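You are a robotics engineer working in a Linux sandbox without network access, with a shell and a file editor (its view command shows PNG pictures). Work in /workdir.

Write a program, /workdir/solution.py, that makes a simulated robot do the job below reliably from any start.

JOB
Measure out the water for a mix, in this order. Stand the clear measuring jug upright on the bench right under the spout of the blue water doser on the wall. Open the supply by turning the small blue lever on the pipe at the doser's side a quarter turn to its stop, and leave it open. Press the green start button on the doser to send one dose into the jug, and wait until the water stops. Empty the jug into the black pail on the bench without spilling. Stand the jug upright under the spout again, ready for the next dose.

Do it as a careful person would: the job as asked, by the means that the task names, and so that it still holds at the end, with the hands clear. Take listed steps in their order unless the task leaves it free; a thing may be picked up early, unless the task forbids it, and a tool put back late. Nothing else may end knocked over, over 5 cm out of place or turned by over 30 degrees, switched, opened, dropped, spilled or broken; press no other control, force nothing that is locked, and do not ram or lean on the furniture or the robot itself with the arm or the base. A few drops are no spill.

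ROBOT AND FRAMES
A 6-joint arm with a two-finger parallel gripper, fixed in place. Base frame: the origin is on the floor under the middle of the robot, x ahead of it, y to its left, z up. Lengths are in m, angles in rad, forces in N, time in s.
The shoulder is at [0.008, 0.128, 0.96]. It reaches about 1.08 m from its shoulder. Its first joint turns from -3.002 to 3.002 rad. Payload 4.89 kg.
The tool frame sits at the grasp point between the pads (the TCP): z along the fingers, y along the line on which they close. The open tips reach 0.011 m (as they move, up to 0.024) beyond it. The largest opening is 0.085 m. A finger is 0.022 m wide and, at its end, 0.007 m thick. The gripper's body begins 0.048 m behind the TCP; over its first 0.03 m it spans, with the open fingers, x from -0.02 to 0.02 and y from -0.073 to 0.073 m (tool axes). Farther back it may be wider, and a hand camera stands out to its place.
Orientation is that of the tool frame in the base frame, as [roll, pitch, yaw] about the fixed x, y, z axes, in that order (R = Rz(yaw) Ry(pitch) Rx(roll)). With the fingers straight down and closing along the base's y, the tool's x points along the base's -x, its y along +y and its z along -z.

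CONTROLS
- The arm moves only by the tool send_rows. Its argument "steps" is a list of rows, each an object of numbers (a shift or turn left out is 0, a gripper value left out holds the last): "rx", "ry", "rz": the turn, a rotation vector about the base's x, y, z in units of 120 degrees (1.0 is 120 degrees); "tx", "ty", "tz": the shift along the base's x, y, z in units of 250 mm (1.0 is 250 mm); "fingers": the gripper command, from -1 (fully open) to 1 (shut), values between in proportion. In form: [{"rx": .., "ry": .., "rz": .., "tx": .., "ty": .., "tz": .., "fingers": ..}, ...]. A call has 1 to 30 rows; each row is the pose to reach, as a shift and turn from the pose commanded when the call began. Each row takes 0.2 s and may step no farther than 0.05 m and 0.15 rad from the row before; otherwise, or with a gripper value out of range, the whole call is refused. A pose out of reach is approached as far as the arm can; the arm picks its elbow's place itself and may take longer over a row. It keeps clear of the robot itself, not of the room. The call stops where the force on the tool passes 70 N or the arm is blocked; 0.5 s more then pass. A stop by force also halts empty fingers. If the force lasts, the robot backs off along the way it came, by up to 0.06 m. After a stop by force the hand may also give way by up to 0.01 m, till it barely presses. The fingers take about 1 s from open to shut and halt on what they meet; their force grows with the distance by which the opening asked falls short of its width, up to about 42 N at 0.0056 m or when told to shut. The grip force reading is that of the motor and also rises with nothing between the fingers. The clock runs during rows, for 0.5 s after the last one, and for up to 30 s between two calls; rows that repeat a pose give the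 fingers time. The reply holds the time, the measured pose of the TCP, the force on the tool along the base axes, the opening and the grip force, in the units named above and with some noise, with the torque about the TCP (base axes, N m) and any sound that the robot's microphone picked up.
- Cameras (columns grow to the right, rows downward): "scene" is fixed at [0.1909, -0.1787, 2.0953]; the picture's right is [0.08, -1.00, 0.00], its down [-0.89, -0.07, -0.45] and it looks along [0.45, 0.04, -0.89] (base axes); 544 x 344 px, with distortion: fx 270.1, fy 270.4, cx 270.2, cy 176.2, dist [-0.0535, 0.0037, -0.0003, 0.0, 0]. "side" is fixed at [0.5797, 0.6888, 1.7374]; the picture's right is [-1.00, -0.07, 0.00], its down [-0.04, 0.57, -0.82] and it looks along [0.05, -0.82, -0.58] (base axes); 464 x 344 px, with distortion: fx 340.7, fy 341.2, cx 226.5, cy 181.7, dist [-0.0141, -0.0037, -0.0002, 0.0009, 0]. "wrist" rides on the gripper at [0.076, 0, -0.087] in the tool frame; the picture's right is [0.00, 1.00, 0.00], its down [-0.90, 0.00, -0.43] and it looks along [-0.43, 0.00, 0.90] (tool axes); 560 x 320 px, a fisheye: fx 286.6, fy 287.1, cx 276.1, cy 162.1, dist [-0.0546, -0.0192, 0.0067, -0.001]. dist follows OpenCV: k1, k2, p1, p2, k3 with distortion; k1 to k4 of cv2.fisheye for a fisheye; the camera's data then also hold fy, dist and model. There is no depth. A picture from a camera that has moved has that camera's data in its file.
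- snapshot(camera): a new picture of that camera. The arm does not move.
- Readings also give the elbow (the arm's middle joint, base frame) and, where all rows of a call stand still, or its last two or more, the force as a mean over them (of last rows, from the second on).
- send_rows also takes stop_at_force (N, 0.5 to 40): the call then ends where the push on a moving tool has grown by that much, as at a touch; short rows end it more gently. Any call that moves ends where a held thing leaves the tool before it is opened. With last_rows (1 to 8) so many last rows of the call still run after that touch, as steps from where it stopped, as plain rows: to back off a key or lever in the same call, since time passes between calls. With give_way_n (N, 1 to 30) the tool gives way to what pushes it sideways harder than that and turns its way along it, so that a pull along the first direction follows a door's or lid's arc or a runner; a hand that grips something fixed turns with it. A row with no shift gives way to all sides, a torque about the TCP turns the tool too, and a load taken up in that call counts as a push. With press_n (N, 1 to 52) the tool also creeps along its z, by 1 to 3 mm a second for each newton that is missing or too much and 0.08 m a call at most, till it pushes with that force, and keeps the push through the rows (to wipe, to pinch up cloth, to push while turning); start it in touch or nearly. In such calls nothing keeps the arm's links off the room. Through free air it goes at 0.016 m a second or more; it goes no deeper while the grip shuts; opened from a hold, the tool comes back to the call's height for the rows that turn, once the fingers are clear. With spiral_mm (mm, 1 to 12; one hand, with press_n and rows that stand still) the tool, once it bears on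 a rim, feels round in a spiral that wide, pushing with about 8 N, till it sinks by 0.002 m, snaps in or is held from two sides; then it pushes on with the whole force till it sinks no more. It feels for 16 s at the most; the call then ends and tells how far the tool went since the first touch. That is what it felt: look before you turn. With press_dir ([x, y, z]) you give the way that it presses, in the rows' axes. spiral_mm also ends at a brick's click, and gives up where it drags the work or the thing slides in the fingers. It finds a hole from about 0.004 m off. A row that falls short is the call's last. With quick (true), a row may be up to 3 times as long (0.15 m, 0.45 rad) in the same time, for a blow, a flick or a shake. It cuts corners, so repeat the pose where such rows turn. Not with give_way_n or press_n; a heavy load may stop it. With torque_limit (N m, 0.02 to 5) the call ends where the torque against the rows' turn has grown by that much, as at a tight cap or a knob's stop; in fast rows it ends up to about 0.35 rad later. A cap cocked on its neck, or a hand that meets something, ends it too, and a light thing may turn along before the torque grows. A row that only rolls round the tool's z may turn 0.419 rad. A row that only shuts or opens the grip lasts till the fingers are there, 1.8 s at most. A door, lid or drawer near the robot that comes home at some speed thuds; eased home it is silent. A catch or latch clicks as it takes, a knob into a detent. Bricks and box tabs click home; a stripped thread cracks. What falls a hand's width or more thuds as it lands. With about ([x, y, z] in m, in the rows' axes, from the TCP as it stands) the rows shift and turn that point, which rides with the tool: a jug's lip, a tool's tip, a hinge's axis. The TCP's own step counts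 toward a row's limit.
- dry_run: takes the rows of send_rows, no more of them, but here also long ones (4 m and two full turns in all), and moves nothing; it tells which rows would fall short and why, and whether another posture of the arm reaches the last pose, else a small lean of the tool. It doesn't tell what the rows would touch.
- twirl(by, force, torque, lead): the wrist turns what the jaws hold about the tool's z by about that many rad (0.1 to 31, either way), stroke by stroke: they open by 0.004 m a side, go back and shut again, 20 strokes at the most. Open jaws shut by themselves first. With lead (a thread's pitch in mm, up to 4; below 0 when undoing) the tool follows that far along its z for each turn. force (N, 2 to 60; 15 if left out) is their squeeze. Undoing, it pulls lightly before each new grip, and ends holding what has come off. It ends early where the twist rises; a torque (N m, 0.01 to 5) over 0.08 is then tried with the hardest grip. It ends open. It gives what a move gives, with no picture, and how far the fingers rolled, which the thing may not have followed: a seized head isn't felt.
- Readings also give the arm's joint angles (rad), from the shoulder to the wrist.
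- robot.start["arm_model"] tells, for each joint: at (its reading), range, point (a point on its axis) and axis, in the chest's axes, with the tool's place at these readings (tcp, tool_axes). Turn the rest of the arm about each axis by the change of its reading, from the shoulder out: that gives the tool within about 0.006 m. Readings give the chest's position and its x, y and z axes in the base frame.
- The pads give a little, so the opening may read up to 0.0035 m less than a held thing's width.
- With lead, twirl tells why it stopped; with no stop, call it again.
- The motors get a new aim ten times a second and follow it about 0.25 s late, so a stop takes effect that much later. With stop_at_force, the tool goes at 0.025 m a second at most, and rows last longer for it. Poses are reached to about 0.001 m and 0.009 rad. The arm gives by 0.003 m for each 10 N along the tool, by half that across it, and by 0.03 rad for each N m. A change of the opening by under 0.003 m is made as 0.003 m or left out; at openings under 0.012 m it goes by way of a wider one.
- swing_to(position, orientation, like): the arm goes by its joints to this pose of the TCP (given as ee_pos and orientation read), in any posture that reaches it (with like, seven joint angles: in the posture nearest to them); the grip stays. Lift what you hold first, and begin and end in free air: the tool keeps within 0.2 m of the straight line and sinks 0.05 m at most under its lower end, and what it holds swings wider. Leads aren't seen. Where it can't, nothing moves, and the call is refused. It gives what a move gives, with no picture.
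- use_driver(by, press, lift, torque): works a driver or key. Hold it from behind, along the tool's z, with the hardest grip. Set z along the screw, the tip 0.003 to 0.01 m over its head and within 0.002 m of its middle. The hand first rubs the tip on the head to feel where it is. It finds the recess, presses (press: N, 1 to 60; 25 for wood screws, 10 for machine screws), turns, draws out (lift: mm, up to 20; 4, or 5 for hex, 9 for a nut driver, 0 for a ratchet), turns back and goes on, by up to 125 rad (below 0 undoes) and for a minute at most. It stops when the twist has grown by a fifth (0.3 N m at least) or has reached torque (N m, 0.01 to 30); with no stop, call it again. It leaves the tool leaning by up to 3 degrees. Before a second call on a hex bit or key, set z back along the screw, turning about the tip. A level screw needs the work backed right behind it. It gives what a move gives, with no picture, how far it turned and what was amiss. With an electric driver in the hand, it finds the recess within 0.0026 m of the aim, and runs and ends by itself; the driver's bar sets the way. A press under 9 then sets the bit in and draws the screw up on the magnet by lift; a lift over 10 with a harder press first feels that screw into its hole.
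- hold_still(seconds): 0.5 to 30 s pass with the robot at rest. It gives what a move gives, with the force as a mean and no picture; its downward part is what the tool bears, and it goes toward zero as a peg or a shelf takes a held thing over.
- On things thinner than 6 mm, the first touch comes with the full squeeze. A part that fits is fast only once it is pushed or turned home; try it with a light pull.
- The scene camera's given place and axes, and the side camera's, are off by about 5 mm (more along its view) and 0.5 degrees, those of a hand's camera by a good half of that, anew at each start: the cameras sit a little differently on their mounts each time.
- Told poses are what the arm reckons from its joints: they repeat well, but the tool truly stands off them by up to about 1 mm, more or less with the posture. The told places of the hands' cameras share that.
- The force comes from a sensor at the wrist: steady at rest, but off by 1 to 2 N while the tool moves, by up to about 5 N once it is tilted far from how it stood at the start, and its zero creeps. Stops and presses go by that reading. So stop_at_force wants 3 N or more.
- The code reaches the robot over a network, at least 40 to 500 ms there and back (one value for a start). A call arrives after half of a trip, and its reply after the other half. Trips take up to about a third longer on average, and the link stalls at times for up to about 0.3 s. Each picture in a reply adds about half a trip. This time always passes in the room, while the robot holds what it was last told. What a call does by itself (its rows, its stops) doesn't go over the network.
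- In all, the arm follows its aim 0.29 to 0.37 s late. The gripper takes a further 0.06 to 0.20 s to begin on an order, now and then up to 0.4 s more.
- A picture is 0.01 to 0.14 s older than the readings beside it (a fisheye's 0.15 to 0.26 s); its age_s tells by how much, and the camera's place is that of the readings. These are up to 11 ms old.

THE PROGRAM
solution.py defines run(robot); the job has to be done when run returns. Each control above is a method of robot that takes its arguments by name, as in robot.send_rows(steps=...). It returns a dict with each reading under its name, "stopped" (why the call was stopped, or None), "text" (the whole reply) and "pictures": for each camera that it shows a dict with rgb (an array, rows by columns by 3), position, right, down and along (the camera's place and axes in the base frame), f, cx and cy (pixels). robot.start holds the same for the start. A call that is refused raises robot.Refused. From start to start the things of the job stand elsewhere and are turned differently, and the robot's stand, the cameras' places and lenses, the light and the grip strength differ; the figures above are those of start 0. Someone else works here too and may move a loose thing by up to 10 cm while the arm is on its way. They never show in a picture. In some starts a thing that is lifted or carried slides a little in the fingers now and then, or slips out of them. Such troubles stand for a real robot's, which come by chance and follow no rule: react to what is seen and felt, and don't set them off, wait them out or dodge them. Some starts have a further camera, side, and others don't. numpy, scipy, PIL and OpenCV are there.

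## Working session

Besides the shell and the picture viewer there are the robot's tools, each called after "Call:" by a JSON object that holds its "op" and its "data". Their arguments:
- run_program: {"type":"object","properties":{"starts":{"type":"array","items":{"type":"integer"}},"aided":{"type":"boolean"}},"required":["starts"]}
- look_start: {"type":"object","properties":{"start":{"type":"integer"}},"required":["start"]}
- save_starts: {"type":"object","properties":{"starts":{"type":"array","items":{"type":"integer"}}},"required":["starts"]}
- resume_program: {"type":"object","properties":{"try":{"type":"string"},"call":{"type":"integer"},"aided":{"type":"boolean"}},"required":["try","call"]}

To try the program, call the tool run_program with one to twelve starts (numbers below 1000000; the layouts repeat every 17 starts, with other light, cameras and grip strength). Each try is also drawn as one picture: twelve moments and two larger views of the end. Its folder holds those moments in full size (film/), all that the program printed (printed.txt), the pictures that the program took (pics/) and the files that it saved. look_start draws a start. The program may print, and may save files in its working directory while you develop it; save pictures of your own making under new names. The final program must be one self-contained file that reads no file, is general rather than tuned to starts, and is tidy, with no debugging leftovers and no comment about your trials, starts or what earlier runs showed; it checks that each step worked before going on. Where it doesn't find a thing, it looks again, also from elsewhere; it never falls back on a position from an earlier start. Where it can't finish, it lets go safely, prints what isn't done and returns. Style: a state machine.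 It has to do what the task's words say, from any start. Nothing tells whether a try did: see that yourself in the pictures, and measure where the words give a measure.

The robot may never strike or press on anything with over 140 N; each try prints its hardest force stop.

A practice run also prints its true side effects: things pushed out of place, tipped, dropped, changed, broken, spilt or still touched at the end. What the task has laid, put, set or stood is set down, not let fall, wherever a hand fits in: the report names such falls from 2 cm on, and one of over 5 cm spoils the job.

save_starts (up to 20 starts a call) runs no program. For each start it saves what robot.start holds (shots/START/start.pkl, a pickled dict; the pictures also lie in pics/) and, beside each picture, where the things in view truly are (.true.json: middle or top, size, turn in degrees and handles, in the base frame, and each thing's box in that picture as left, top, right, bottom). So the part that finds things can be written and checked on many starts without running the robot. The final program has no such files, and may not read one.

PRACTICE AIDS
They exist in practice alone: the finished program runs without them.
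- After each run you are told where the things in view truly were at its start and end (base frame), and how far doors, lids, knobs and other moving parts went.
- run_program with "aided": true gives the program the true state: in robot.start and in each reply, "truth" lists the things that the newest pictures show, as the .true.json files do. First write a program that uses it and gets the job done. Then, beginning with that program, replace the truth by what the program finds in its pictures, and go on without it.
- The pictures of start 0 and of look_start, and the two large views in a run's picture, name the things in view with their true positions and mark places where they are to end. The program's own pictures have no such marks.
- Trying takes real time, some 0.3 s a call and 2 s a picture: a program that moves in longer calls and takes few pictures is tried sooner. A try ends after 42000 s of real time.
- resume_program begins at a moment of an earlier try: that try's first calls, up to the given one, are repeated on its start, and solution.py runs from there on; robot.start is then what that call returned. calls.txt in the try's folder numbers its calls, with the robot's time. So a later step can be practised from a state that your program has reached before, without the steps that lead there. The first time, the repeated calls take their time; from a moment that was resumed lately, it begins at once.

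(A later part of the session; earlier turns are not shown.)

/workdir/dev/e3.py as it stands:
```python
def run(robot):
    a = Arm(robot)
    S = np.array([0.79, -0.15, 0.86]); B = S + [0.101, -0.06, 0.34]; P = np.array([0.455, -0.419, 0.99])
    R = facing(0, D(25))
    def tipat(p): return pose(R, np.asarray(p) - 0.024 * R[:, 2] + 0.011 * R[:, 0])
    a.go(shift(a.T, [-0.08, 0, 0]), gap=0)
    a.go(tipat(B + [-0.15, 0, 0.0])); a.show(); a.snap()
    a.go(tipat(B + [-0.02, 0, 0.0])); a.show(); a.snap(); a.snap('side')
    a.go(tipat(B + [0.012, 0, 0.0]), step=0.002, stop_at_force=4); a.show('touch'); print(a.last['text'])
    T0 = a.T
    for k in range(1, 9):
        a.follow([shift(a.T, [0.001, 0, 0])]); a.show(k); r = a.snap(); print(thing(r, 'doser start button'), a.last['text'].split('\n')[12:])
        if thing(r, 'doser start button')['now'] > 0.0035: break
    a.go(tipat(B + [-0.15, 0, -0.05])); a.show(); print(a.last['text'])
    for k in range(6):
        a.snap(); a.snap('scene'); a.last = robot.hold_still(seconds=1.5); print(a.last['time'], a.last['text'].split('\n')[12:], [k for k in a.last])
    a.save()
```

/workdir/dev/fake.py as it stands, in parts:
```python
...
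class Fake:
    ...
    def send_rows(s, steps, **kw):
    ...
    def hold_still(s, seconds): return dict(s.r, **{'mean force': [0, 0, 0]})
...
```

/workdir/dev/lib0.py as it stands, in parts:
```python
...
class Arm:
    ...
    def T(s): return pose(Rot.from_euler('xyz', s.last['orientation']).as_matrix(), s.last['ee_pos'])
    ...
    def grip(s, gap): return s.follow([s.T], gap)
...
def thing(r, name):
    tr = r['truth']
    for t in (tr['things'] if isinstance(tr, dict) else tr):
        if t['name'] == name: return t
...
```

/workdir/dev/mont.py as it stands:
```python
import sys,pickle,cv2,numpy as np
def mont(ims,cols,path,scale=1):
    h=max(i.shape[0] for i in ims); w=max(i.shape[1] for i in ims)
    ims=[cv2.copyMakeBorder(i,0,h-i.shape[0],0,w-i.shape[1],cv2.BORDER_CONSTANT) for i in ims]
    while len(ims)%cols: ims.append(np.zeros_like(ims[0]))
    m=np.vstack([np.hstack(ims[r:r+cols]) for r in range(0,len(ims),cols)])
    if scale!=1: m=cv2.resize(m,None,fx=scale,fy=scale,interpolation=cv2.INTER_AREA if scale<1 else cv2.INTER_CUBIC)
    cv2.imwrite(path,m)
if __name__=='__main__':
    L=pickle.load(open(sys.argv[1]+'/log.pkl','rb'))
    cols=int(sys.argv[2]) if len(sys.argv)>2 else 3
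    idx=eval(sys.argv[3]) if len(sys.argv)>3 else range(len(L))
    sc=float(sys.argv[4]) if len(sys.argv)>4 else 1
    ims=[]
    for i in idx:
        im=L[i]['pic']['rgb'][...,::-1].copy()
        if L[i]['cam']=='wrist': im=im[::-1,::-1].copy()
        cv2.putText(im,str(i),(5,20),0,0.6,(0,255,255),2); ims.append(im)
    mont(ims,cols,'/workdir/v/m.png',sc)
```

```bash
cd /workdir && python3 -c "
import pickle
L=pickle.load(open('runs/007_start6/log.pkl','rb'))
for i,l in enumerate(L): print(i,l['tag'],l['cam'],end=' | ')
print()
print(L[0]['truth'])
" && python3 dev/mont.py runs/007_start6 3 "[0,1,2,3,4,5,6,7,8,9,10,11]" 0.9
```

```text
0 doser0 wrist | 1 doser wrist | 2 doser wrist | 3 panel wrist | 4 overview wrist | 5 overview scene | 6 jug wrist | 7 pregrasp wrist | 8 between wrist | 9 between scene | 10 gripped wrist | 11 lifted wrist | 12 lifted scene | 13 carried scene | 14 over wrist | 15 down wrist | 16 released wrist | 17 check wrist | 18 lever wrist | 19 lever wrist | 20 check wrist | 21 prepress scene | 22 panel wrist | 23 panel wrist | 24 pregrasp wrist | 25 between wrist | 26 between scene | 27 gripped wrist | 28 lifted wrist | 29 raised wrist | 30 raised scene | 31 wait wrist | 32 wait scene | 33 poised wrist | 34 poised scene | 35 tipped wrist | 36 tipped scene | 37 emptied wrist | 38 emptied scene | 39 upright wrist | 40 over wrist | 41 down wrist | 42 released wrist | 43 check wrist | 44 pail wrist | 
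[{'name': 'measuring jug', 'centre': [0.398, 0.015, 0.93], 'size': [0.163, 0.107, 0.14], 'yaw': 95.0, 'tilt': 0, 'foot_top_z': [0.86, 1.0], 'handles': [[0.391, 0.087, 0.94]]}, {'name': 'doser stand', 'top': [0.69, -0.15, 0.86], 'size': [0.18, 0.18], 'yaw': -90.0}, {'name': 'doser stop valve', 'centre': [0.863, 0.08, 1.246], 'handles': [[0.861, 0.08, 1.266]], 'moves': 'turns', 'axis': [-1.0, 0.0, 0.0], 'pivot': [0.885, 0.08, 1.22], 'now': 0.0, 'shut_open': [0.0, 90.0]}, {'name': 'doser start button', 'centre': [0.795, -0.21, 1.2], 'handles': [[0.791, -0.21, 1.2]], 'moves': 'slides', 'axis': [1.0, 0.0, 0.0], 'now': -0.0, 'shut_open': [0.0, 0.004]}, {'name': 'mixing pail', 'centre': [0.422, -0.323, 0.925], 'size': [0.17, 0.17, 0.13], 'yaw': 171.0, 'tilt': 0, 'foot_top_z': [0.86, 0.99]}, {'name': 'doser dial', 'centre': [0.791, -0.09, 1.2], 'handles': [[0.784, -0.09, 1.2]], 'moves': 'turns', 'axis': [1.0, 0.0, 0.0], 'pivot': [0.8, -0.09, 1.2], 'now': 0.0, 'shut_open': [0.0, 120.0]}]
```

View /workdir/v/m.png

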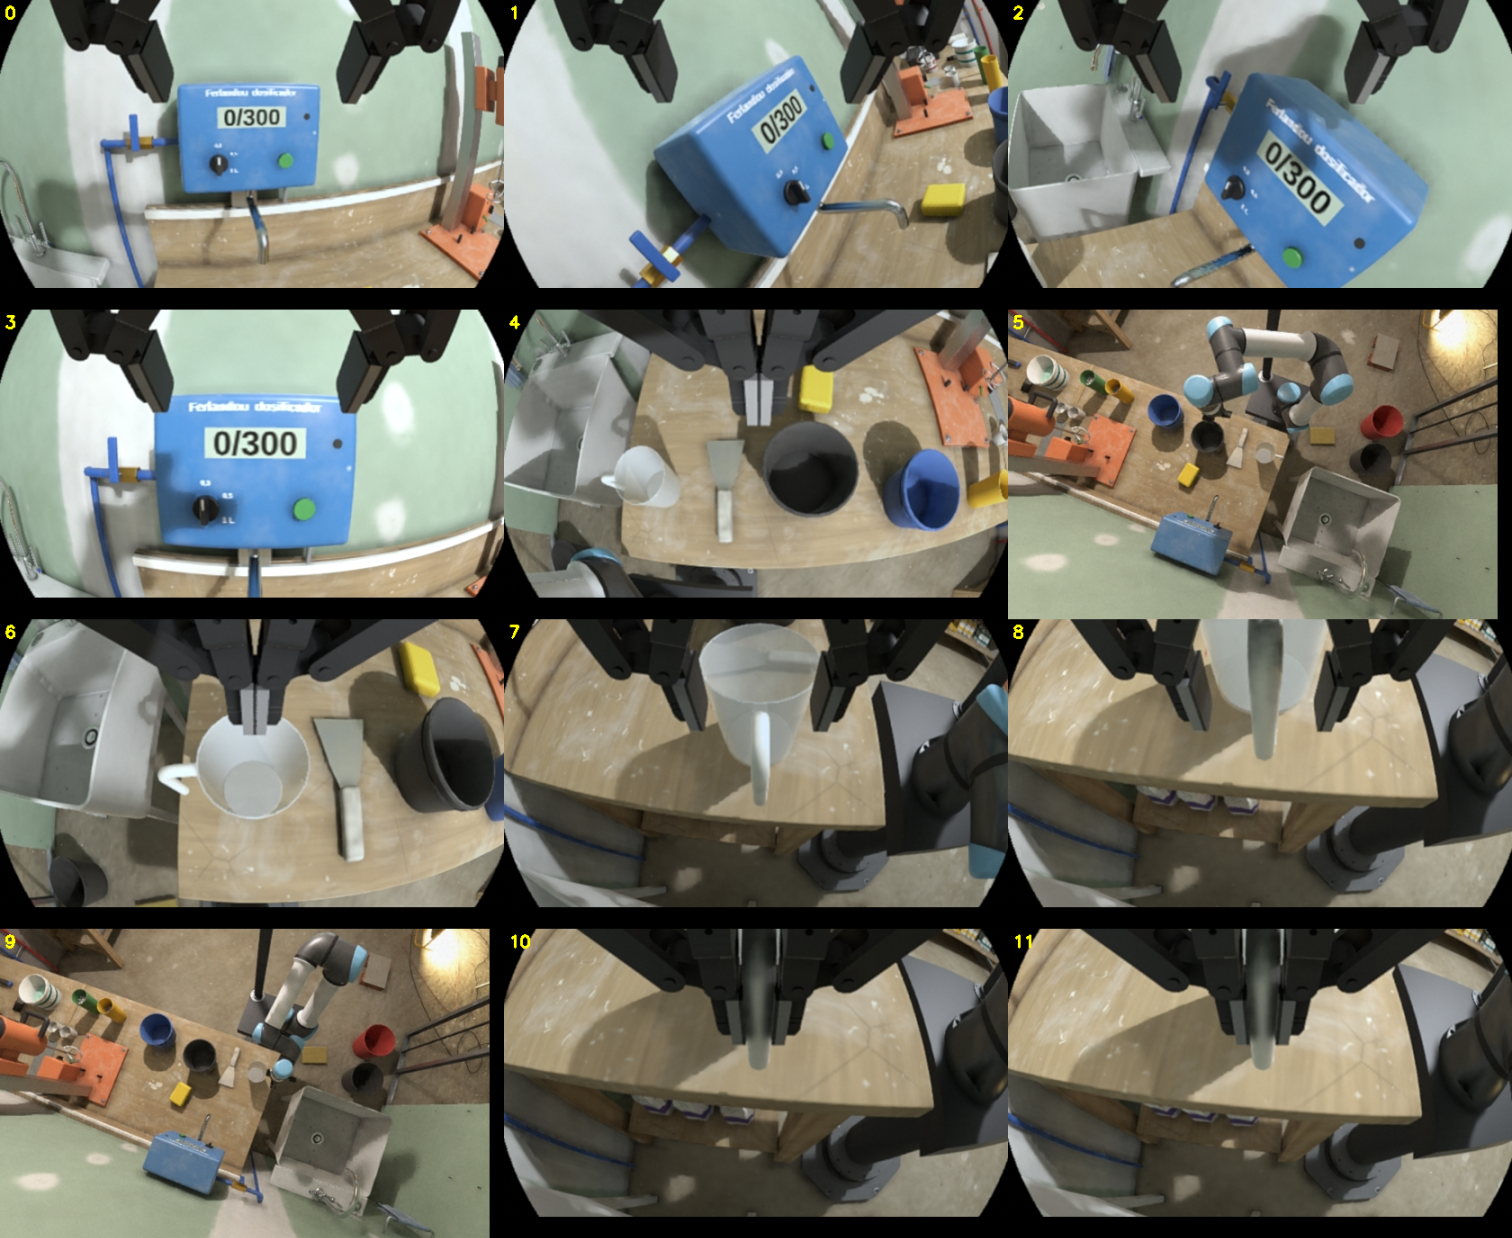

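```bash
mkdir -p /workdir/dev/old && cd /workdir/dev && mv e1.py e2.py e3.py e4.py lib0.py aided_job.py old/ && cp p1_geom.py p2_arm.py old/ && cat > p1_geom.py <<'EOF'
"""Measure out one dose of water with a jug and empty it into the black pail.

The job is a state machine (class Job). It is helped by an arm that checks its
clearance (Arm, Room, Planner) and by model-based vision (Picture and the finders).

Poses are 4 x 4 matrices in the base frame. The jug's frame sits in the middle of its
foot, with x toward the handle. The doser's frame sits on the bench under the spout,
with x into the wall. A grip is the pose of the tool in the jug's frame.
"""
from collections import namedtuple
from itertools import product

import cv2
import numpy as np
from numpy.linalg import inv, norm
from scipy.optimize import least_squares, minimize
from scipy.spatial.transform import Rotation, Slerp

deg = np.radians
UP = np.array([0.0, 0.0, 1.0])

# The hand, in the tool frame.
OPEN, SHUT = 0.085, 0.0
TIP_REACH, FINGER_HALF_WIDTH, SHUT_HALF_THICKNESS = 0.024, 0.011, 0.014
CAMERA_PLACE, CAMERA_LEAN = np.array([0.076, 0.0, -0.087]), np.arctan2(0.43, 0.90)

# The doser's parts, in its frame.
BUTTON, BUTTON_RADIUS = np.array([0.101, -0.06, 0.34]), 0.0125
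DISPLAY, DISPLAY_HALF = np.array([0.108, 0.0, 0.42]), (0.06, 0.018)
LAMP = np.array([0.108, -0.10, 0.42])
LEVER_PIVOT = np.array([0.167, 0.23, 0.36])
LEVER_LENGTH, LEVER_HALF_WIDTH = 0.063, 0.0085
FITTINGS = np.array([  # boxes, as lower and upper corner
    [[0.235, -3.0, -1.0], [1.0, 3.0, 2.0]],         # wall
    [[0.11, -0.13, 0.28], [0.25, 0.13, 0.48]],      # housing
    [[0.09, 0.04, 0.32], [0.11, 0.08, 0.36]],       # dial
    [[-0.01, -0.01, 0.235], [0.15, 0.01, 0.275]],   # spout arm
    [[-0.01, -0.01, 0.195], [0.01, 0.01, 0.25]],    # spout nozzle
    [[0.165, 0.13, 0.345], [0.24, 0.34, 0.425]]])   # valve and pipe
BENCH_X, BENCH_Y = (-0.47, 0.18), (-0.70, 0.25)
CLUTTER_HEIGHT = 0.025

# The robot's own mast, as a box in the base frame.
MAST = np.array([[[-0.15, -0.31, 1.50], [0.08, -0.07, 1.66]]])

# The vessels: radius at the foot and at the rim, and height.
Vessel = namedtuple("Vessel", "foot rim height")
JUG, PAIL = Vessel(0.045, 0.0548, 0.14), Vessel(0.068, 0.087, 0.13)
HANDLE = np.array([[0.058, 0, 0.12], [0.084, 0, 0.119], [0.099, 0, 0.104], [0.095, 0, 0.025]])
HANDLE_RADIUS = 0.0075


class Trouble(Exception):
    """A step cannot be carried out."""


class Slipped(Trouble):
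    """The jug has left the fingers."""


# ---------------------------------------------------------------- geometry

def wrap(angle):
    return (angle + np.pi) % (2 * np.pi) - np.pi


def heading(angle):
    return np.stack([np.cos(angle), np.sin(angle), np.zeros_like(angle, dtype=float)], -1)


def unit(v):
    return v / (norm(v, axis=-1, keepdims=True) + 1e-12)


def dot(a, b):
    return np.sum(a * b, -1)


def frame(place=(0, 0, 0), order="z", angles=0.0):
    pose = np.eye(4)
    pose[:3, :3], pose[:3, 3] = Rotation.from_euler(order, angles).as_matrix(), place
    return pose


def upright(place, yaw):
    return frame(place, "z", yaw)


def facing(place, azimuth, dip, roll=0.0):
    """A tool pose with the fingers along the azimuth, dipped below the horizon."""
    return frame(place, "ZYZ", [azimuth, dip + np.pi / 2, roll])


def place_of(pose):
    return pose[..., :3, 3]


def yaw_of(pose):
    return np.arctan2(pose[1, 0], pose[0, 0])


def apply(poses, points):
    """Points of a frame, or of each of several frames, in the base frame."""
    return np.atleast_2d(points) @ np.swapaxes(poses[..., :3, :3], -1, -2) + poses[..., None, :3, 3]


def shifted(pose, by):
    return frame(by) @ pose


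def backed(pose, distance):
    return pose @ frame([0, 0, -distance])


def viewpoint(target, distance, azimuth, dip, roll=0.0):
    """The tool pose from which the wrist camera looks straight at the target."""
    camera = backed(facing(target, azimuth, dip, roll), distance)
    return camera @ inv(frame(CAMERA_PLACE, "y", -CAMERA_LEAN))


def spread(corners, count):
    """Points at even distances along a line with these corners."""
    knots = np.r_[0, np.cumsum(norm(np.diff(corners, axis=0), axis=1))]
    return np.stack([np.interp(np.linspace(0, knots[-1], count), knots, c) for c in corners.T], -1)


def circle(vessel, share, count):
    """Points round a vessel at this share of its height."""
    ring = heading(np.linspace(0, 2 * np.pi, count, endpoint=False))
    return ring * np.interp(share, [0, 1], vessel[:2]) + share * vessel.height * UP


def pacing(stops, step, swing):
    """How many rows it takes to get to each stop, at this shift and turn a row."""
    turns = Rotation.from_matrix(stops[:, :3, :3])
    rows = np.maximum(norm(np.diff(place_of(stops), axis=0), axis=1) / step,
                      (turns[1:] * turns[:-1].inv()).magnitude() / swing)
    return np.r_[0, np.cumsum(rows + 1e-6)]


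def sample(stops, knots, at):
    """Poses between the stops."""
    poses = np.tile(np.eye(4), (len(at), 1, 1))
    turns = Slerp(knots, Rotation.from_matrix(stops[:, :3, :3]))
    poses[:, :3, :3] = turns(np.clip(at, 0, knots[-1])).as_matrix()
    poses[:, :3, 3] = np.stack([np.interp(at, knots, c) for c in place_of(stops).T], -1)
    return poses


def trace(stops):
    """Poses close together along a path."""
    stops = np.array([stops[0], *stops])
    knots = pacing(stops, 0.015, 0.08)
    return sample(stops, knots, np.linspace(0, knots[-1], int(knots[-1]) + 2))


def box_distance(points, boxes):
    beyond = np.maximum(boxes[:, 0] - points[..., None, :], points[..., None, :] - boxes[:, 1])
    return norm(np.maximum(beyond, 0), axis=-1).min(-1)


JUG_SURFACE = np.vstack([circle(JUG, s, 16) for s in np.linspace(0, 1, 6)] + [spread(HANDLE, 10)])

# A way to hold the jug: the tool's pose in the jug's frame, and the opening on the way in.
Grip = namedtuple("Grip", "pose gap")


def top_grip(dip, azimuth=180):
    """The pads on the two flanks of the handle. It holds the empty jug by friction."""
    return Grip(backed(facing([0.098, 0, 0.087], deg(azimuth), deg(dip)), 0.005), 0.055)


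def side_grip(dip, azimuth):
    """One finger between handle and wall, so that a full jug cannot swivel."""
    return Grip(backed(facing([0.097, 0, 0.068], deg(azimuth), deg(dip)), 0.005), 0.036)
EOF
cat > p2_arm.py <<'EOF'


# ---------------------------------------------------------------- arm and room

class Arm:
    """Moves the tool along paths of poses, and knows where that puts the links."""

    def __init__(self, robot):
        self.robot, self.reply, self.gap = robot, robot.start, OPEN
        model, chest = robot.start["arm_model"], np.array(robot.start["chest position"])
        point, axis = np.array(model["point"]), np.array(model["axis"])
        self.base = chest + point[0]
        self.upper = norm(np.cross(point[3] - point[1], axis[1]))
        self.fore = norm(np.cross(point[4] - point[3], axis[1]))
        self.sideways = (point[[1, 3, 5]] - point[0]) @ axis[1]
        self.knuckle = abs((point[6] - point[5]) @ axis[5])
        self.hand = abs((model["tcp"] - point[5]) @ axis[6])
        self.limits = np.array(model["range"])[[0, 1, 3, 4, 5, 6]]

    @property
    def pose(self):
        return frame(self.reply["ee_pos"], "xyz", self.reply["orientation"])

    def posture(self, poses):
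        """Joint angles and link ends for tool poses, with the elbow up."""
        x, y, z, place = np.moveaxis(poses[:, :3], -1, 0)
        wrist = place - self.hand * z
        away = wrist - self.base
        radius = np.maximum(np.hypot(away[:, 0], away[:, 1]), self.sideways[2])
        pan = np.arctan2(away[:, 1], away[:, 0]) - np.arcsin(self.sideways[2] / radius)
        out, side = heading(pan), heading(pan + np.pi / 2)
        link = unit(np.cross(z, side))
        knuckle = wrist - self.knuckle * link
        r, h = dot(knuckle - self.base, out), knuckle[:, 2] - self.base[2]
        a, b = self.upper, self.fore
        bend = np.arccos(np.clip((r * r + h * h - a * a - b * b) / (2 * a * b), -1, 1))
        lift = np.arctan2(r, h) - np.arctan2(b * np.sin(bend), a + b * np.cos(bend))
        pitch = lift + bend + np.arctan2(link[:, 2], dot(link, out))
        twist = np.arctan2(dot(link, y), -dot(link, x))
        angles = np.stack([pan, lift, bend, pitch, np.arccos(dot(z, side)), twist], -1)
        elbow = self.base + a * (np.sin(lift)[:, None] * out + np.cos(lift)[:, None] * UP)
        chain = [self.base + self.sideways[0] * side, elbow + self.sideways[0] * side,
                 elbow + self.sideways[1] * side,
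                 knuckle + (self.sideways[1] - self.sideways[2]) * side, knuckle, wrist]
        return angles, np.stack(chain, 1)

    def leeway(self, poses):
        """The least angle left to a joint's limit or to a singular posture."""
        q = self.posture(poses)[0]
        return min((q - self.limits[:, 0]).min(), (self.limits[:, 1] - q).min(),
                   q[:, 2].min() - 0.25, q[:, 4].min() - 0.25, np.pi - 0.25 - q[:, 4].max())

    def balls(self, poses, gap):
        """Centres and radii of balls that cover the hand and the links."""
        half = gap / 2
        hand = [[0, 0, -z, 0.043] for z in (0.09, 0.115, 0.15, 0.19, 0.23, 0.26)]
        hand += [[0.078, 0, -0.094, 0.024], [0.05, 0, -0.12, 0.025], [-0.04, 0, -0.12, 0.025]]
        for s in (-1, 1):
            hand += [[0, s * (half + 0.004), 0.012, 0.012], [0, s * (half + 0.007), -0.01, 0.014],
                     [0, s * (half + 0.012), -0.035, 0.02], [0, s * (0.035 + half / 3), -0.068, 0.025]]
        hand = np.array(hand)
        centres, radii = [apply(poses, hand[:, :3])], [hand[:, 3]]
        chain = self.posture(poses)[1]
        for i, shares, radius in ((0, np.linspace(0.25, 1, 6), 0.06), (1, (0.5, 1.2), 0.062),
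                                  (2, np.linspace(0, 1, 9), 0.046), (3, (-0.1, 0.4, 1), 0.048),
                                  (4, (-0.15, 0.5), 0.046)):
            shares = np.array(shares)[None, :, None]
            centres.append(chain[:, i, None] * (1 - shares) + chain[:, i + 1, None] * shares)
            radii.append(np.full(shares.size, radius))
        return np.concatenate(centres, 1), np.concatenate(radii)

    def send(self, poses, **options):
        """One call of rows. Returns why it ended early, or None."""
        here = self.pose
        turns = Rotation.from_matrix(poses[:, :3, :3] @ here[:3, :3].T).as_rotvec() / deg(120)
        shifts = (place_of(poses) - place_of(here)) / 0.25
        rows = [dict(zip(("rx", "ry", "rz", "tx", "ty", "tz", "fingers"),
                         map(float, (*turn, *shift, 1 - 2 * self.gap / OPEN))))
                for turn, shift in zip(turns, shifts)]
        try:
            self.reply = self.robot.send_rows(steps=rows, **options)
        except self.robot.Refused as refusal:
            raise Trouble(f"a move was refused: {refusal}") from None
        fell_short = pacing(np.array([self.pose, poses[-1]]), 0.02, 0.08)[-1] > 1
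        return self.reply["stopped"] or ("the arm fell short" if fell_short else None)

    def glide(self, stops, step=0.036, swing=0.11, **options):
        """Go through the stops, easing in and out. Returns why it ended early, or None."""
        stops = np.array([self.pose, *stops])
        knots = pacing(stops, step, swing)
        ends = np.linspace(0, knots[-1], int(knots[-1] // 27) + 2)
        for begin, end in zip(ends, ends[1:]):
            count = np.arange(1, int(np.ceil(end - begin)) + 4)
            pace = np.cumsum(np.minimum(np.minimum(count, count[::-1]), 4))
            ended = self.send(sample(stops, knots, begin + (end - begin) * pace / pace[-1]), **options)
            if ended:
                return ended
        return None

    def set_gap(self, gap):
        self.gap = gap
        self.send(self.pose[None])

    def rest(self, seconds):
        """Stand still. Returns the mean force on the tool."""
        self.reply = self.robot.hold_still(seconds=seconds)
        return np.array(self.reply["mean force"])


class Room:
    """What has been found of the workplace, and how far points keep from it."""

    def __init__(self):
        self.doser = None  # its frame
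        self.jug = None    # its frame, while it stands on the bench
        self.pail = None   # its frame

    def at(self, offset):
        """A point of the doser's frame in the base frame."""
        return apply(self.doser, offset)[0]

    def local(self, points):
        return (points - place_of(self.doser)) @ self.doser[:3, :3]

    def distance(self, points, bench=True, jug=True):
        """From each point to the nearest known thing."""
        gaps = [box_distance(points, MAST)]
        if self.doser is not None:
            local = self.local(points)
            gaps.append(box_distance(local, FITTINGS))
            if bench:
                gaps.append(np.maximum(local[..., 2] - CLUTTER_HEIGHT, BENCH_X[0] - local[..., 0]))
        for pose, vessel in ((self.pail, PAIL), (self.jug if jug else None, JUG)):
            if pose is not None:
                d = points - place_of(pose)
                wall = np.interp(d[..., 2], [0, vessel.height], vessel[:2])
                gaps.append(np.hypot(np.maximum(np.hypot(d[..., 0], d[..., 1]) - wall, 0),
                                     np.maximum(d[..., 2] - vessel.height, 0)))
        if jug and self.jug is not None:
            handle = apply(self.jug, spread(HANDLE, 12))
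            gaps.append(norm(points[..., None, :] - handle, axis=-1).min(-1) - HANDLE_RADIUS)
        return np.min(gaps, 0)
EOF
cat > /tmp/t1.py <<'EOF'
import sys; sys.path.insert(0,'/workdir/dev')
exec(open('/workdir/dev/p1_geom.py').read()+open('/workdir/dev/p2_arm.py').read())
from fake import Fake
np.set_printoptions(precision=3,suppress=True,linewidth=170)
def setup(i):
    f=Fake(i); arm=Arm(f); room=Room()
    import json,glob
    pails=[t for g in glob.glob(f'/workdir/shots/{i}/pics/*.true.json') for t in json.load(open(g))['things'] if t['name']=='mixing pail']
    room.doser=upright(f.T['doser stand']['top'],0)
    p=max(pails,key=lambda t:t['centre'][1]); room.pail=upright([*p['centre'][:2],.86],0)
    return f,arm,room
def pour(room,grip,az):
    out=[]
    for t in range(0,106,5):
        lip=place_of(room.pail)+(PAIL.height+np.interp(t,[0,30,60,90],[.165,.125,.06,.025]))*UP-np.interp(t,[0,60,100],[.05,.02,.005])*heading(az)
        out.append(frame(lip,"ZY",[az+np.pi,-deg(t)])@frame([JUG.rim,0,-JUG.height])@grip.pose)
    return np.array(out)
S=[setup(i) for i in range(17)]
def clr(arm,room,P,gap,jug=True):
    c,r=arm.balls(P,gap); return (room.distance(c,jug=jug)-r).min()
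for dip in (30,40,50):
  for rel in (-100,-110,-120,110):
    g=side_grip(dip,rel)
    f,arm,room=S[0]; room.jug=upright(room.at([0,0,0]),deg(80 if rel<0 else -110))
    P=trace([backed(room.jug@g.pose,.1),room.jug@g.pose]); c,r=arm.balls(P,g.gap); d=(room.distance(c)-r).min(0)
    res=[]
    for az in range(-170,171,10):
        v=[]
        for f,arm,room in S:
            room.jug=None; P=pour(room,g,deg(az)); v.append((arm.leeway(P),clr(arm,room,P,.015)))
        v=np.array(v).min(0)
        if v[0]>.15 and v[1]>0.01: res.append(f"{az}:{v[0]:.2f}/{v[1]:.3f}")
    print(dip,rel,'hand',d[:17].min().round(3),d[:17].argmin(),' '.join(res))
for rel in (-110,110):
    g=side_grip(40,rel); res=[]
    for yaw in range(-180,180,10):
        v=[]
        for f,arm,room in S:
            room.jug=None; at=upright(room.at([0,0,0]),deg(yaw))@g.pose; P=trace([backed(at,.1),at]); v.append((arm.leeway(P),clr(arm,room,P,g.gap)))
        v=np.array(v).min(0)
        if v[0]>.1 and v[1]>0.0: res.append(f"{yaw}:{v[0]:.2f}/{v[1]:.3f}")
    print(rel,' '.join(res))
EOF
python3 /tmp/t1.py
```

```text
30 -100 hand 0.001 6 -70:0.24/0.057
30 -110 hand 0.001 6 -80:0.19/0.044 -70:0.20/0.057
30 -120 hand 0.001 6 -80:0.17/0.026
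30 110 hand 0.001 6 30:0.23/0.057 40:0.30/0.057 50:0.28/0.057 60:0.27/0.057 70:0.27/0.057 80:0.27/0.057 90:0.25/0.057
40 -100 hand 0.003 13 -80:0.22/0.057 170:0.44/0.017
40 -110 hand 0.003 13 -90:0.16/0.057 -80:0.18/0.057
40 -120 hand 0.003 13 -90:0.24/0.057
40 110 hand 0.003 9 40:0.23/0.057 50:0.45/0.057 60:0.45/0.057 70:0.40/0.057 80:0.37/0.057 90:0.30/0.057
50 -100 hand 0.003 13 -90:0.19/0.057 170:0.39/0.028
50 -110 hand 0.003 13 -90:0.16/0.057
50 -120 hand 0.003 13 -100:0.18/0.057
50 110 hand 0.003 9 50:0.24/0.056 60:0.47/0.057 70:0.46/0.057 80:0.40/0.057 90:0.26/0.057
-110 -160:0.36/0.004 10:0.14/0.004 20:0.45/0.023 30:0.46/0.023 40:0.50/0.023 50:0.58/0.023 60:0.69/0.023 70:0.72/0.023 80:0.60/0.023 90:0.50/0.023 100:0.43/0.023 110:0.38/0.023 120:0.38/0.023 130:0.43/0.023 140:0.45/0.023
110 -180:0.54/0.023 -170:0.54/0.023 -160:0.46/0.023 -150:0.41/0.023 -140:0.38/0.023 -130:0.40/0.009 -120:0.46/0.002 -60:0.45/0.023 -50:0.46/0.023 130:0.50/0.023 140:0.47/0.023 150:0.45/0.023 160:0.45/0.023 170:0.47/0.023
```

```bash
cd /workdir && sed -i '/^for dip in (30,40,50):/,$d' /tmp/t1.py && cp /tmp/t1.py dev/kin.py && cat > /tmp/t2.py <<'EOF'
exec(open('/workdir/dev/kin.py').read())
f,arm,room=S[0]; print(arm.limits.T)
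print(np.array([place_of(r.pail)[:2] for f,a,r in S]).T)
for dip,rel in ((40,-110),(50,-110),(40,110)):
  g=side_grip(dip,rel); print(dip,rel)
  for x in (0.28,0.38,0.48,0.58,0.66):
    line=[]
    for y in (-0.22,-0.35,-0.48,-0.6):
        room.doser=upright([.79,-.15,.86],0); room.pail=upright([x,y,.86],0); ok=[]
        for az in range(-250,110,10):
            P=pour(room,g,deg(az)); l=arm.leeway(P); c=clr(arm,room,P,.015)
            if l>.08 and c>.01: ok.append((az,l))
        line.append(f"{[a for a,l in ok][0]}..{[a for a,l in ok][-1]}({len(ok)}) best {max(ok,key=lambda t:t[1])[0]}:{max(l for a,l in ok):.2f}" if ok else "none")
    print(' ',x,' | '.join(line))
room.pail=upright([.45,-.4,.86],0); g=side_grip(40,-110)
for az in (-60,-85,-110): print(az); print(arm.posture(pour(room,g,deg(az))[::7])[0])
EOF
python3 /tmp/t2.py
```

```text
[[-2.967 -1.658  0.035 -1.152 -2.967 -3.054]
 [ 2.967  1.955  2.862  4.765  2.967  3.054]]
[[ 0.455  0.417  0.558  0.508  0.362  0.526  0.422  0.466  0.549  0.426  0.572  0.481  0.443  0.519  0.367  0.461  0.452]
 [-0.419 -0.443 -0.463 -0.376 -0.464 -0.514 -0.323 -0.379 -0.416 -0.469 -0.364 -0.41  -0.35  -0.459 -0.545 -0.487 -0.48 ]]
40 -110
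  0.28 -230..-100(9) best -130:0.38 | -250..-40(18) best -230:0.45 | -250..-20(21) best -70:0.64 | -220..-90(10) best -190:0.54
  0.38 -220..-20(15) best -210:0.43 | -240..-10(21) best -70:0.56 | -220..-50(14) best -180:0.51 | -210..-90(9) best -180:0.56
  0.48 -220..10(21) best -50:0.56 | -220..-20(18) best -50:0.55 | -200..-70(10) best -170:0.54 | -190..-100(6) best -170:0.60
  0.58 -140..-10(10) best -140:0.52 | -130..-50(6) best -60:0.48 | -170..-80(6) best -160:0.58 | -170..-140(4) best -160:0.59
  0.66 -130..-40(6) best -50:0.50 | -80..-70(2) best -70:0.33 | -150..-90(4) best -150:0.58 | -160..-140(3) best -150:0.48
50 -110
  0.28 -240..-90(10) best -120:0.41 | -250..100(19) best -240:0.45 | -250..100(21) best -80:0.62 | -220..-100(9) best -200:0.66
  0.38 -230..-10(18) best -220:0.43 | -250..-10(21) best -60:0.63 | -230..-60(14) best -210:0.62 | -200..-100(7) best -190:0.67
  0.48 -230..10(21) best -40:0.63 | -220..-30(17) best -200:0.60 | -200..-80(9) best -180:0.66 | -190..-110(5) best -180:0.50
  0.58 -150..-20(10) best -150:0.54 | -180..-60(6) best -180:0.53 | -180..-90(6) best -170:0.57 | -170..-150(3) best -160:0.38
  0.66 -130..-50(5) best -60:0.48 | -90..-80(2) best -80:0.29 | -150..-140(2) best -150:0.37 | -150..-140(2) best -150:0.28
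40 110
  0.28 -110..50(12) best -60:0.61 | -130..80(18) best -90:0.59 | -140..90(19) best 80:0.48 | -50..80(11) best 20:0.56
  0.38 -110..100(19) best -60:0.63 | -120..100(19) best -80:0.58 | -250..100(14) best 90:0.51 | -30..80(9) best 30:0.57
  0.48 -250..100(19) best -60:0.58 | -250..100(16) best 50:0.50 | -30..100(11) best 40:0.53 | 20..80(7) best 40:0.57
  0.58 -250..100(15) best -240:0.50 | -250..100(11) best 60:0.52 | 30..90(7) best 50:0.58 | 20..70(6) best 50:0.56
  0.66 -250..100(11) best 70:0.56 | -250..100(9) best 60:0.57 | 30..90(7) best 60:0.56 | 30..70(5) best 50:0.62
-60
[[-1.696 -0.604  2.264  1.322  0.75  -2.019]
 [-1.509 -0.275  1.88   1.009  0.957 -1.616]
 [-1.376  0.169  1.462  0.635  1.03  -1.311]
 [-1.306  0.664  0.89   0.085  1.024 -1.093]]
-85
[[-1.257 -0.656  2.509  2.429  0.873 -0.781]
 [-1.337 -0.477  2.127  1.58   0.746 -0.844]
 [-1.387 -0.055  1.738  0.924  0.698 -0.955]
 [-1.411  0.427  1.262  0.254  0.695 -1.041]]
-110
[[-0.699 -0.235  2.365  3.003  1.57  -0.001]
 [-1.008 -0.357  2.228  2.483  0.973  0.145]
 [-1.313 -0.242  2.066  1.798  0.485 -0.092]
 [-1.481  0.166  1.613  0.475  0.335 -0.893]]
```

```bash
cd /workdir && for s in 2 3 5 6; do grep -h "^lever [0-9]" runs/007_start$s/printed.txt; echo; done; python3 dev/mont.py runs/007_start6 3 "[17,18,19,22,23,44]" 1
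```

```text
lever 10 [-0.009  -0.0223  0.0525] [-4.5, -11.4, -2.1] [0.1]
lever 25 [-0.0078 -0.0068  0.0584] [-4.1, -17.4, -2.3] [18.2]
lever 40 [-0.0085  0.0128  0.062 ] [-1.2, -14.2, 5.0] [35.7]
lever 55 [-0.0092  0.0255  0.0549] [1.3, -13.1, 8.6] [49.8]
lever 70 [-0.0086  0.0386  0.0462] [0.7, -11.0, 14.0] [64.6]
lever 85 [-0.0091  0.0497  0.031 ] [2.1, -6.8, 17.7] [83.9]
lever 100 [-0.0094  0.051   0.0252] [4.8, -6.0, 30.5] [90.0]

lever 10 [-0.0085 -0.0232  0.0519] [-1.0, -13.3, -6.5] [0.1]
lever 25 [-0.0075 -0.0084  0.0574] [1.7, -24.9, -7.3] [17.1]
lever 40 [-0.009   0.0136  0.0634] [2.7, -19.7, 0.8] [35.9]
lever 55 [-0.0089  0.0249  0.0559] [4.6, -18.7, 6.9] [49.2]
lever 70 [-0.0087  0.0385  0.0467] [6.6, -16.2, 13.6] [64.1]
lever 85 [-0.0087  0.0508  0.0314] [8.7, -9.8, 18.2] [83.3]
lever 100 [-0.0091  0.0525  0.0246] [11.3, -8.6, 30.5] [90.0]

lever 10 [-0.0082 -0.0204  0.0531] [-2.9, -11.2, -3.9] [1.0]
lever 25 [-0.0081 -0.0037  0.0589] [1.2, -13.3, -1.4] [19.7]
lever 40 [-0.0093  0.0121  0.0602] [1.3, -11.1, 2.2] [34.3]
lever 55 [-0.0089  0.0236  0.0543] [0.4, -12.1, 4.4] [47.3]
lever 70 [-0.0081  0.0384  0.045 ] [3.0, -11.1, 9.0] [63.7]
lever 85 [-0.0086  0.0482  0.0303] [5.0, -8.2, 11.1] [82.9]
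lever 100 [-0.0092  0.0519  0.0236] [6.0, -9.8, 22.0] [90.0]

lever 10 [-0.0087 -0.0218  0.0531] [-2.8, -12.8, -4.4] [0.1]
lever 25 [-0.008  -0.0079  0.0576] [-1.9, -21.6, -6.8] [15.8]
lever 40 [-0.0083  0.013   0.0616] [0.7, -18.4, 1.4] [34.5]
lever 55 [-0.009   0.0248  0.0561] [1.4, -17.0, 4.8] [46.9]
lever 70 [-0.009   0.038   0.0461] [3.2, -16.6, 11.8] [62.8]
lever 85 [-0.0087  0.0499  0.0313] [5.4, -10.3, 15.8] [81.3]
lever 100 [-0.0087  0.0519  0.0231] [6.9, -10.3, 25.8] [90.0]
```

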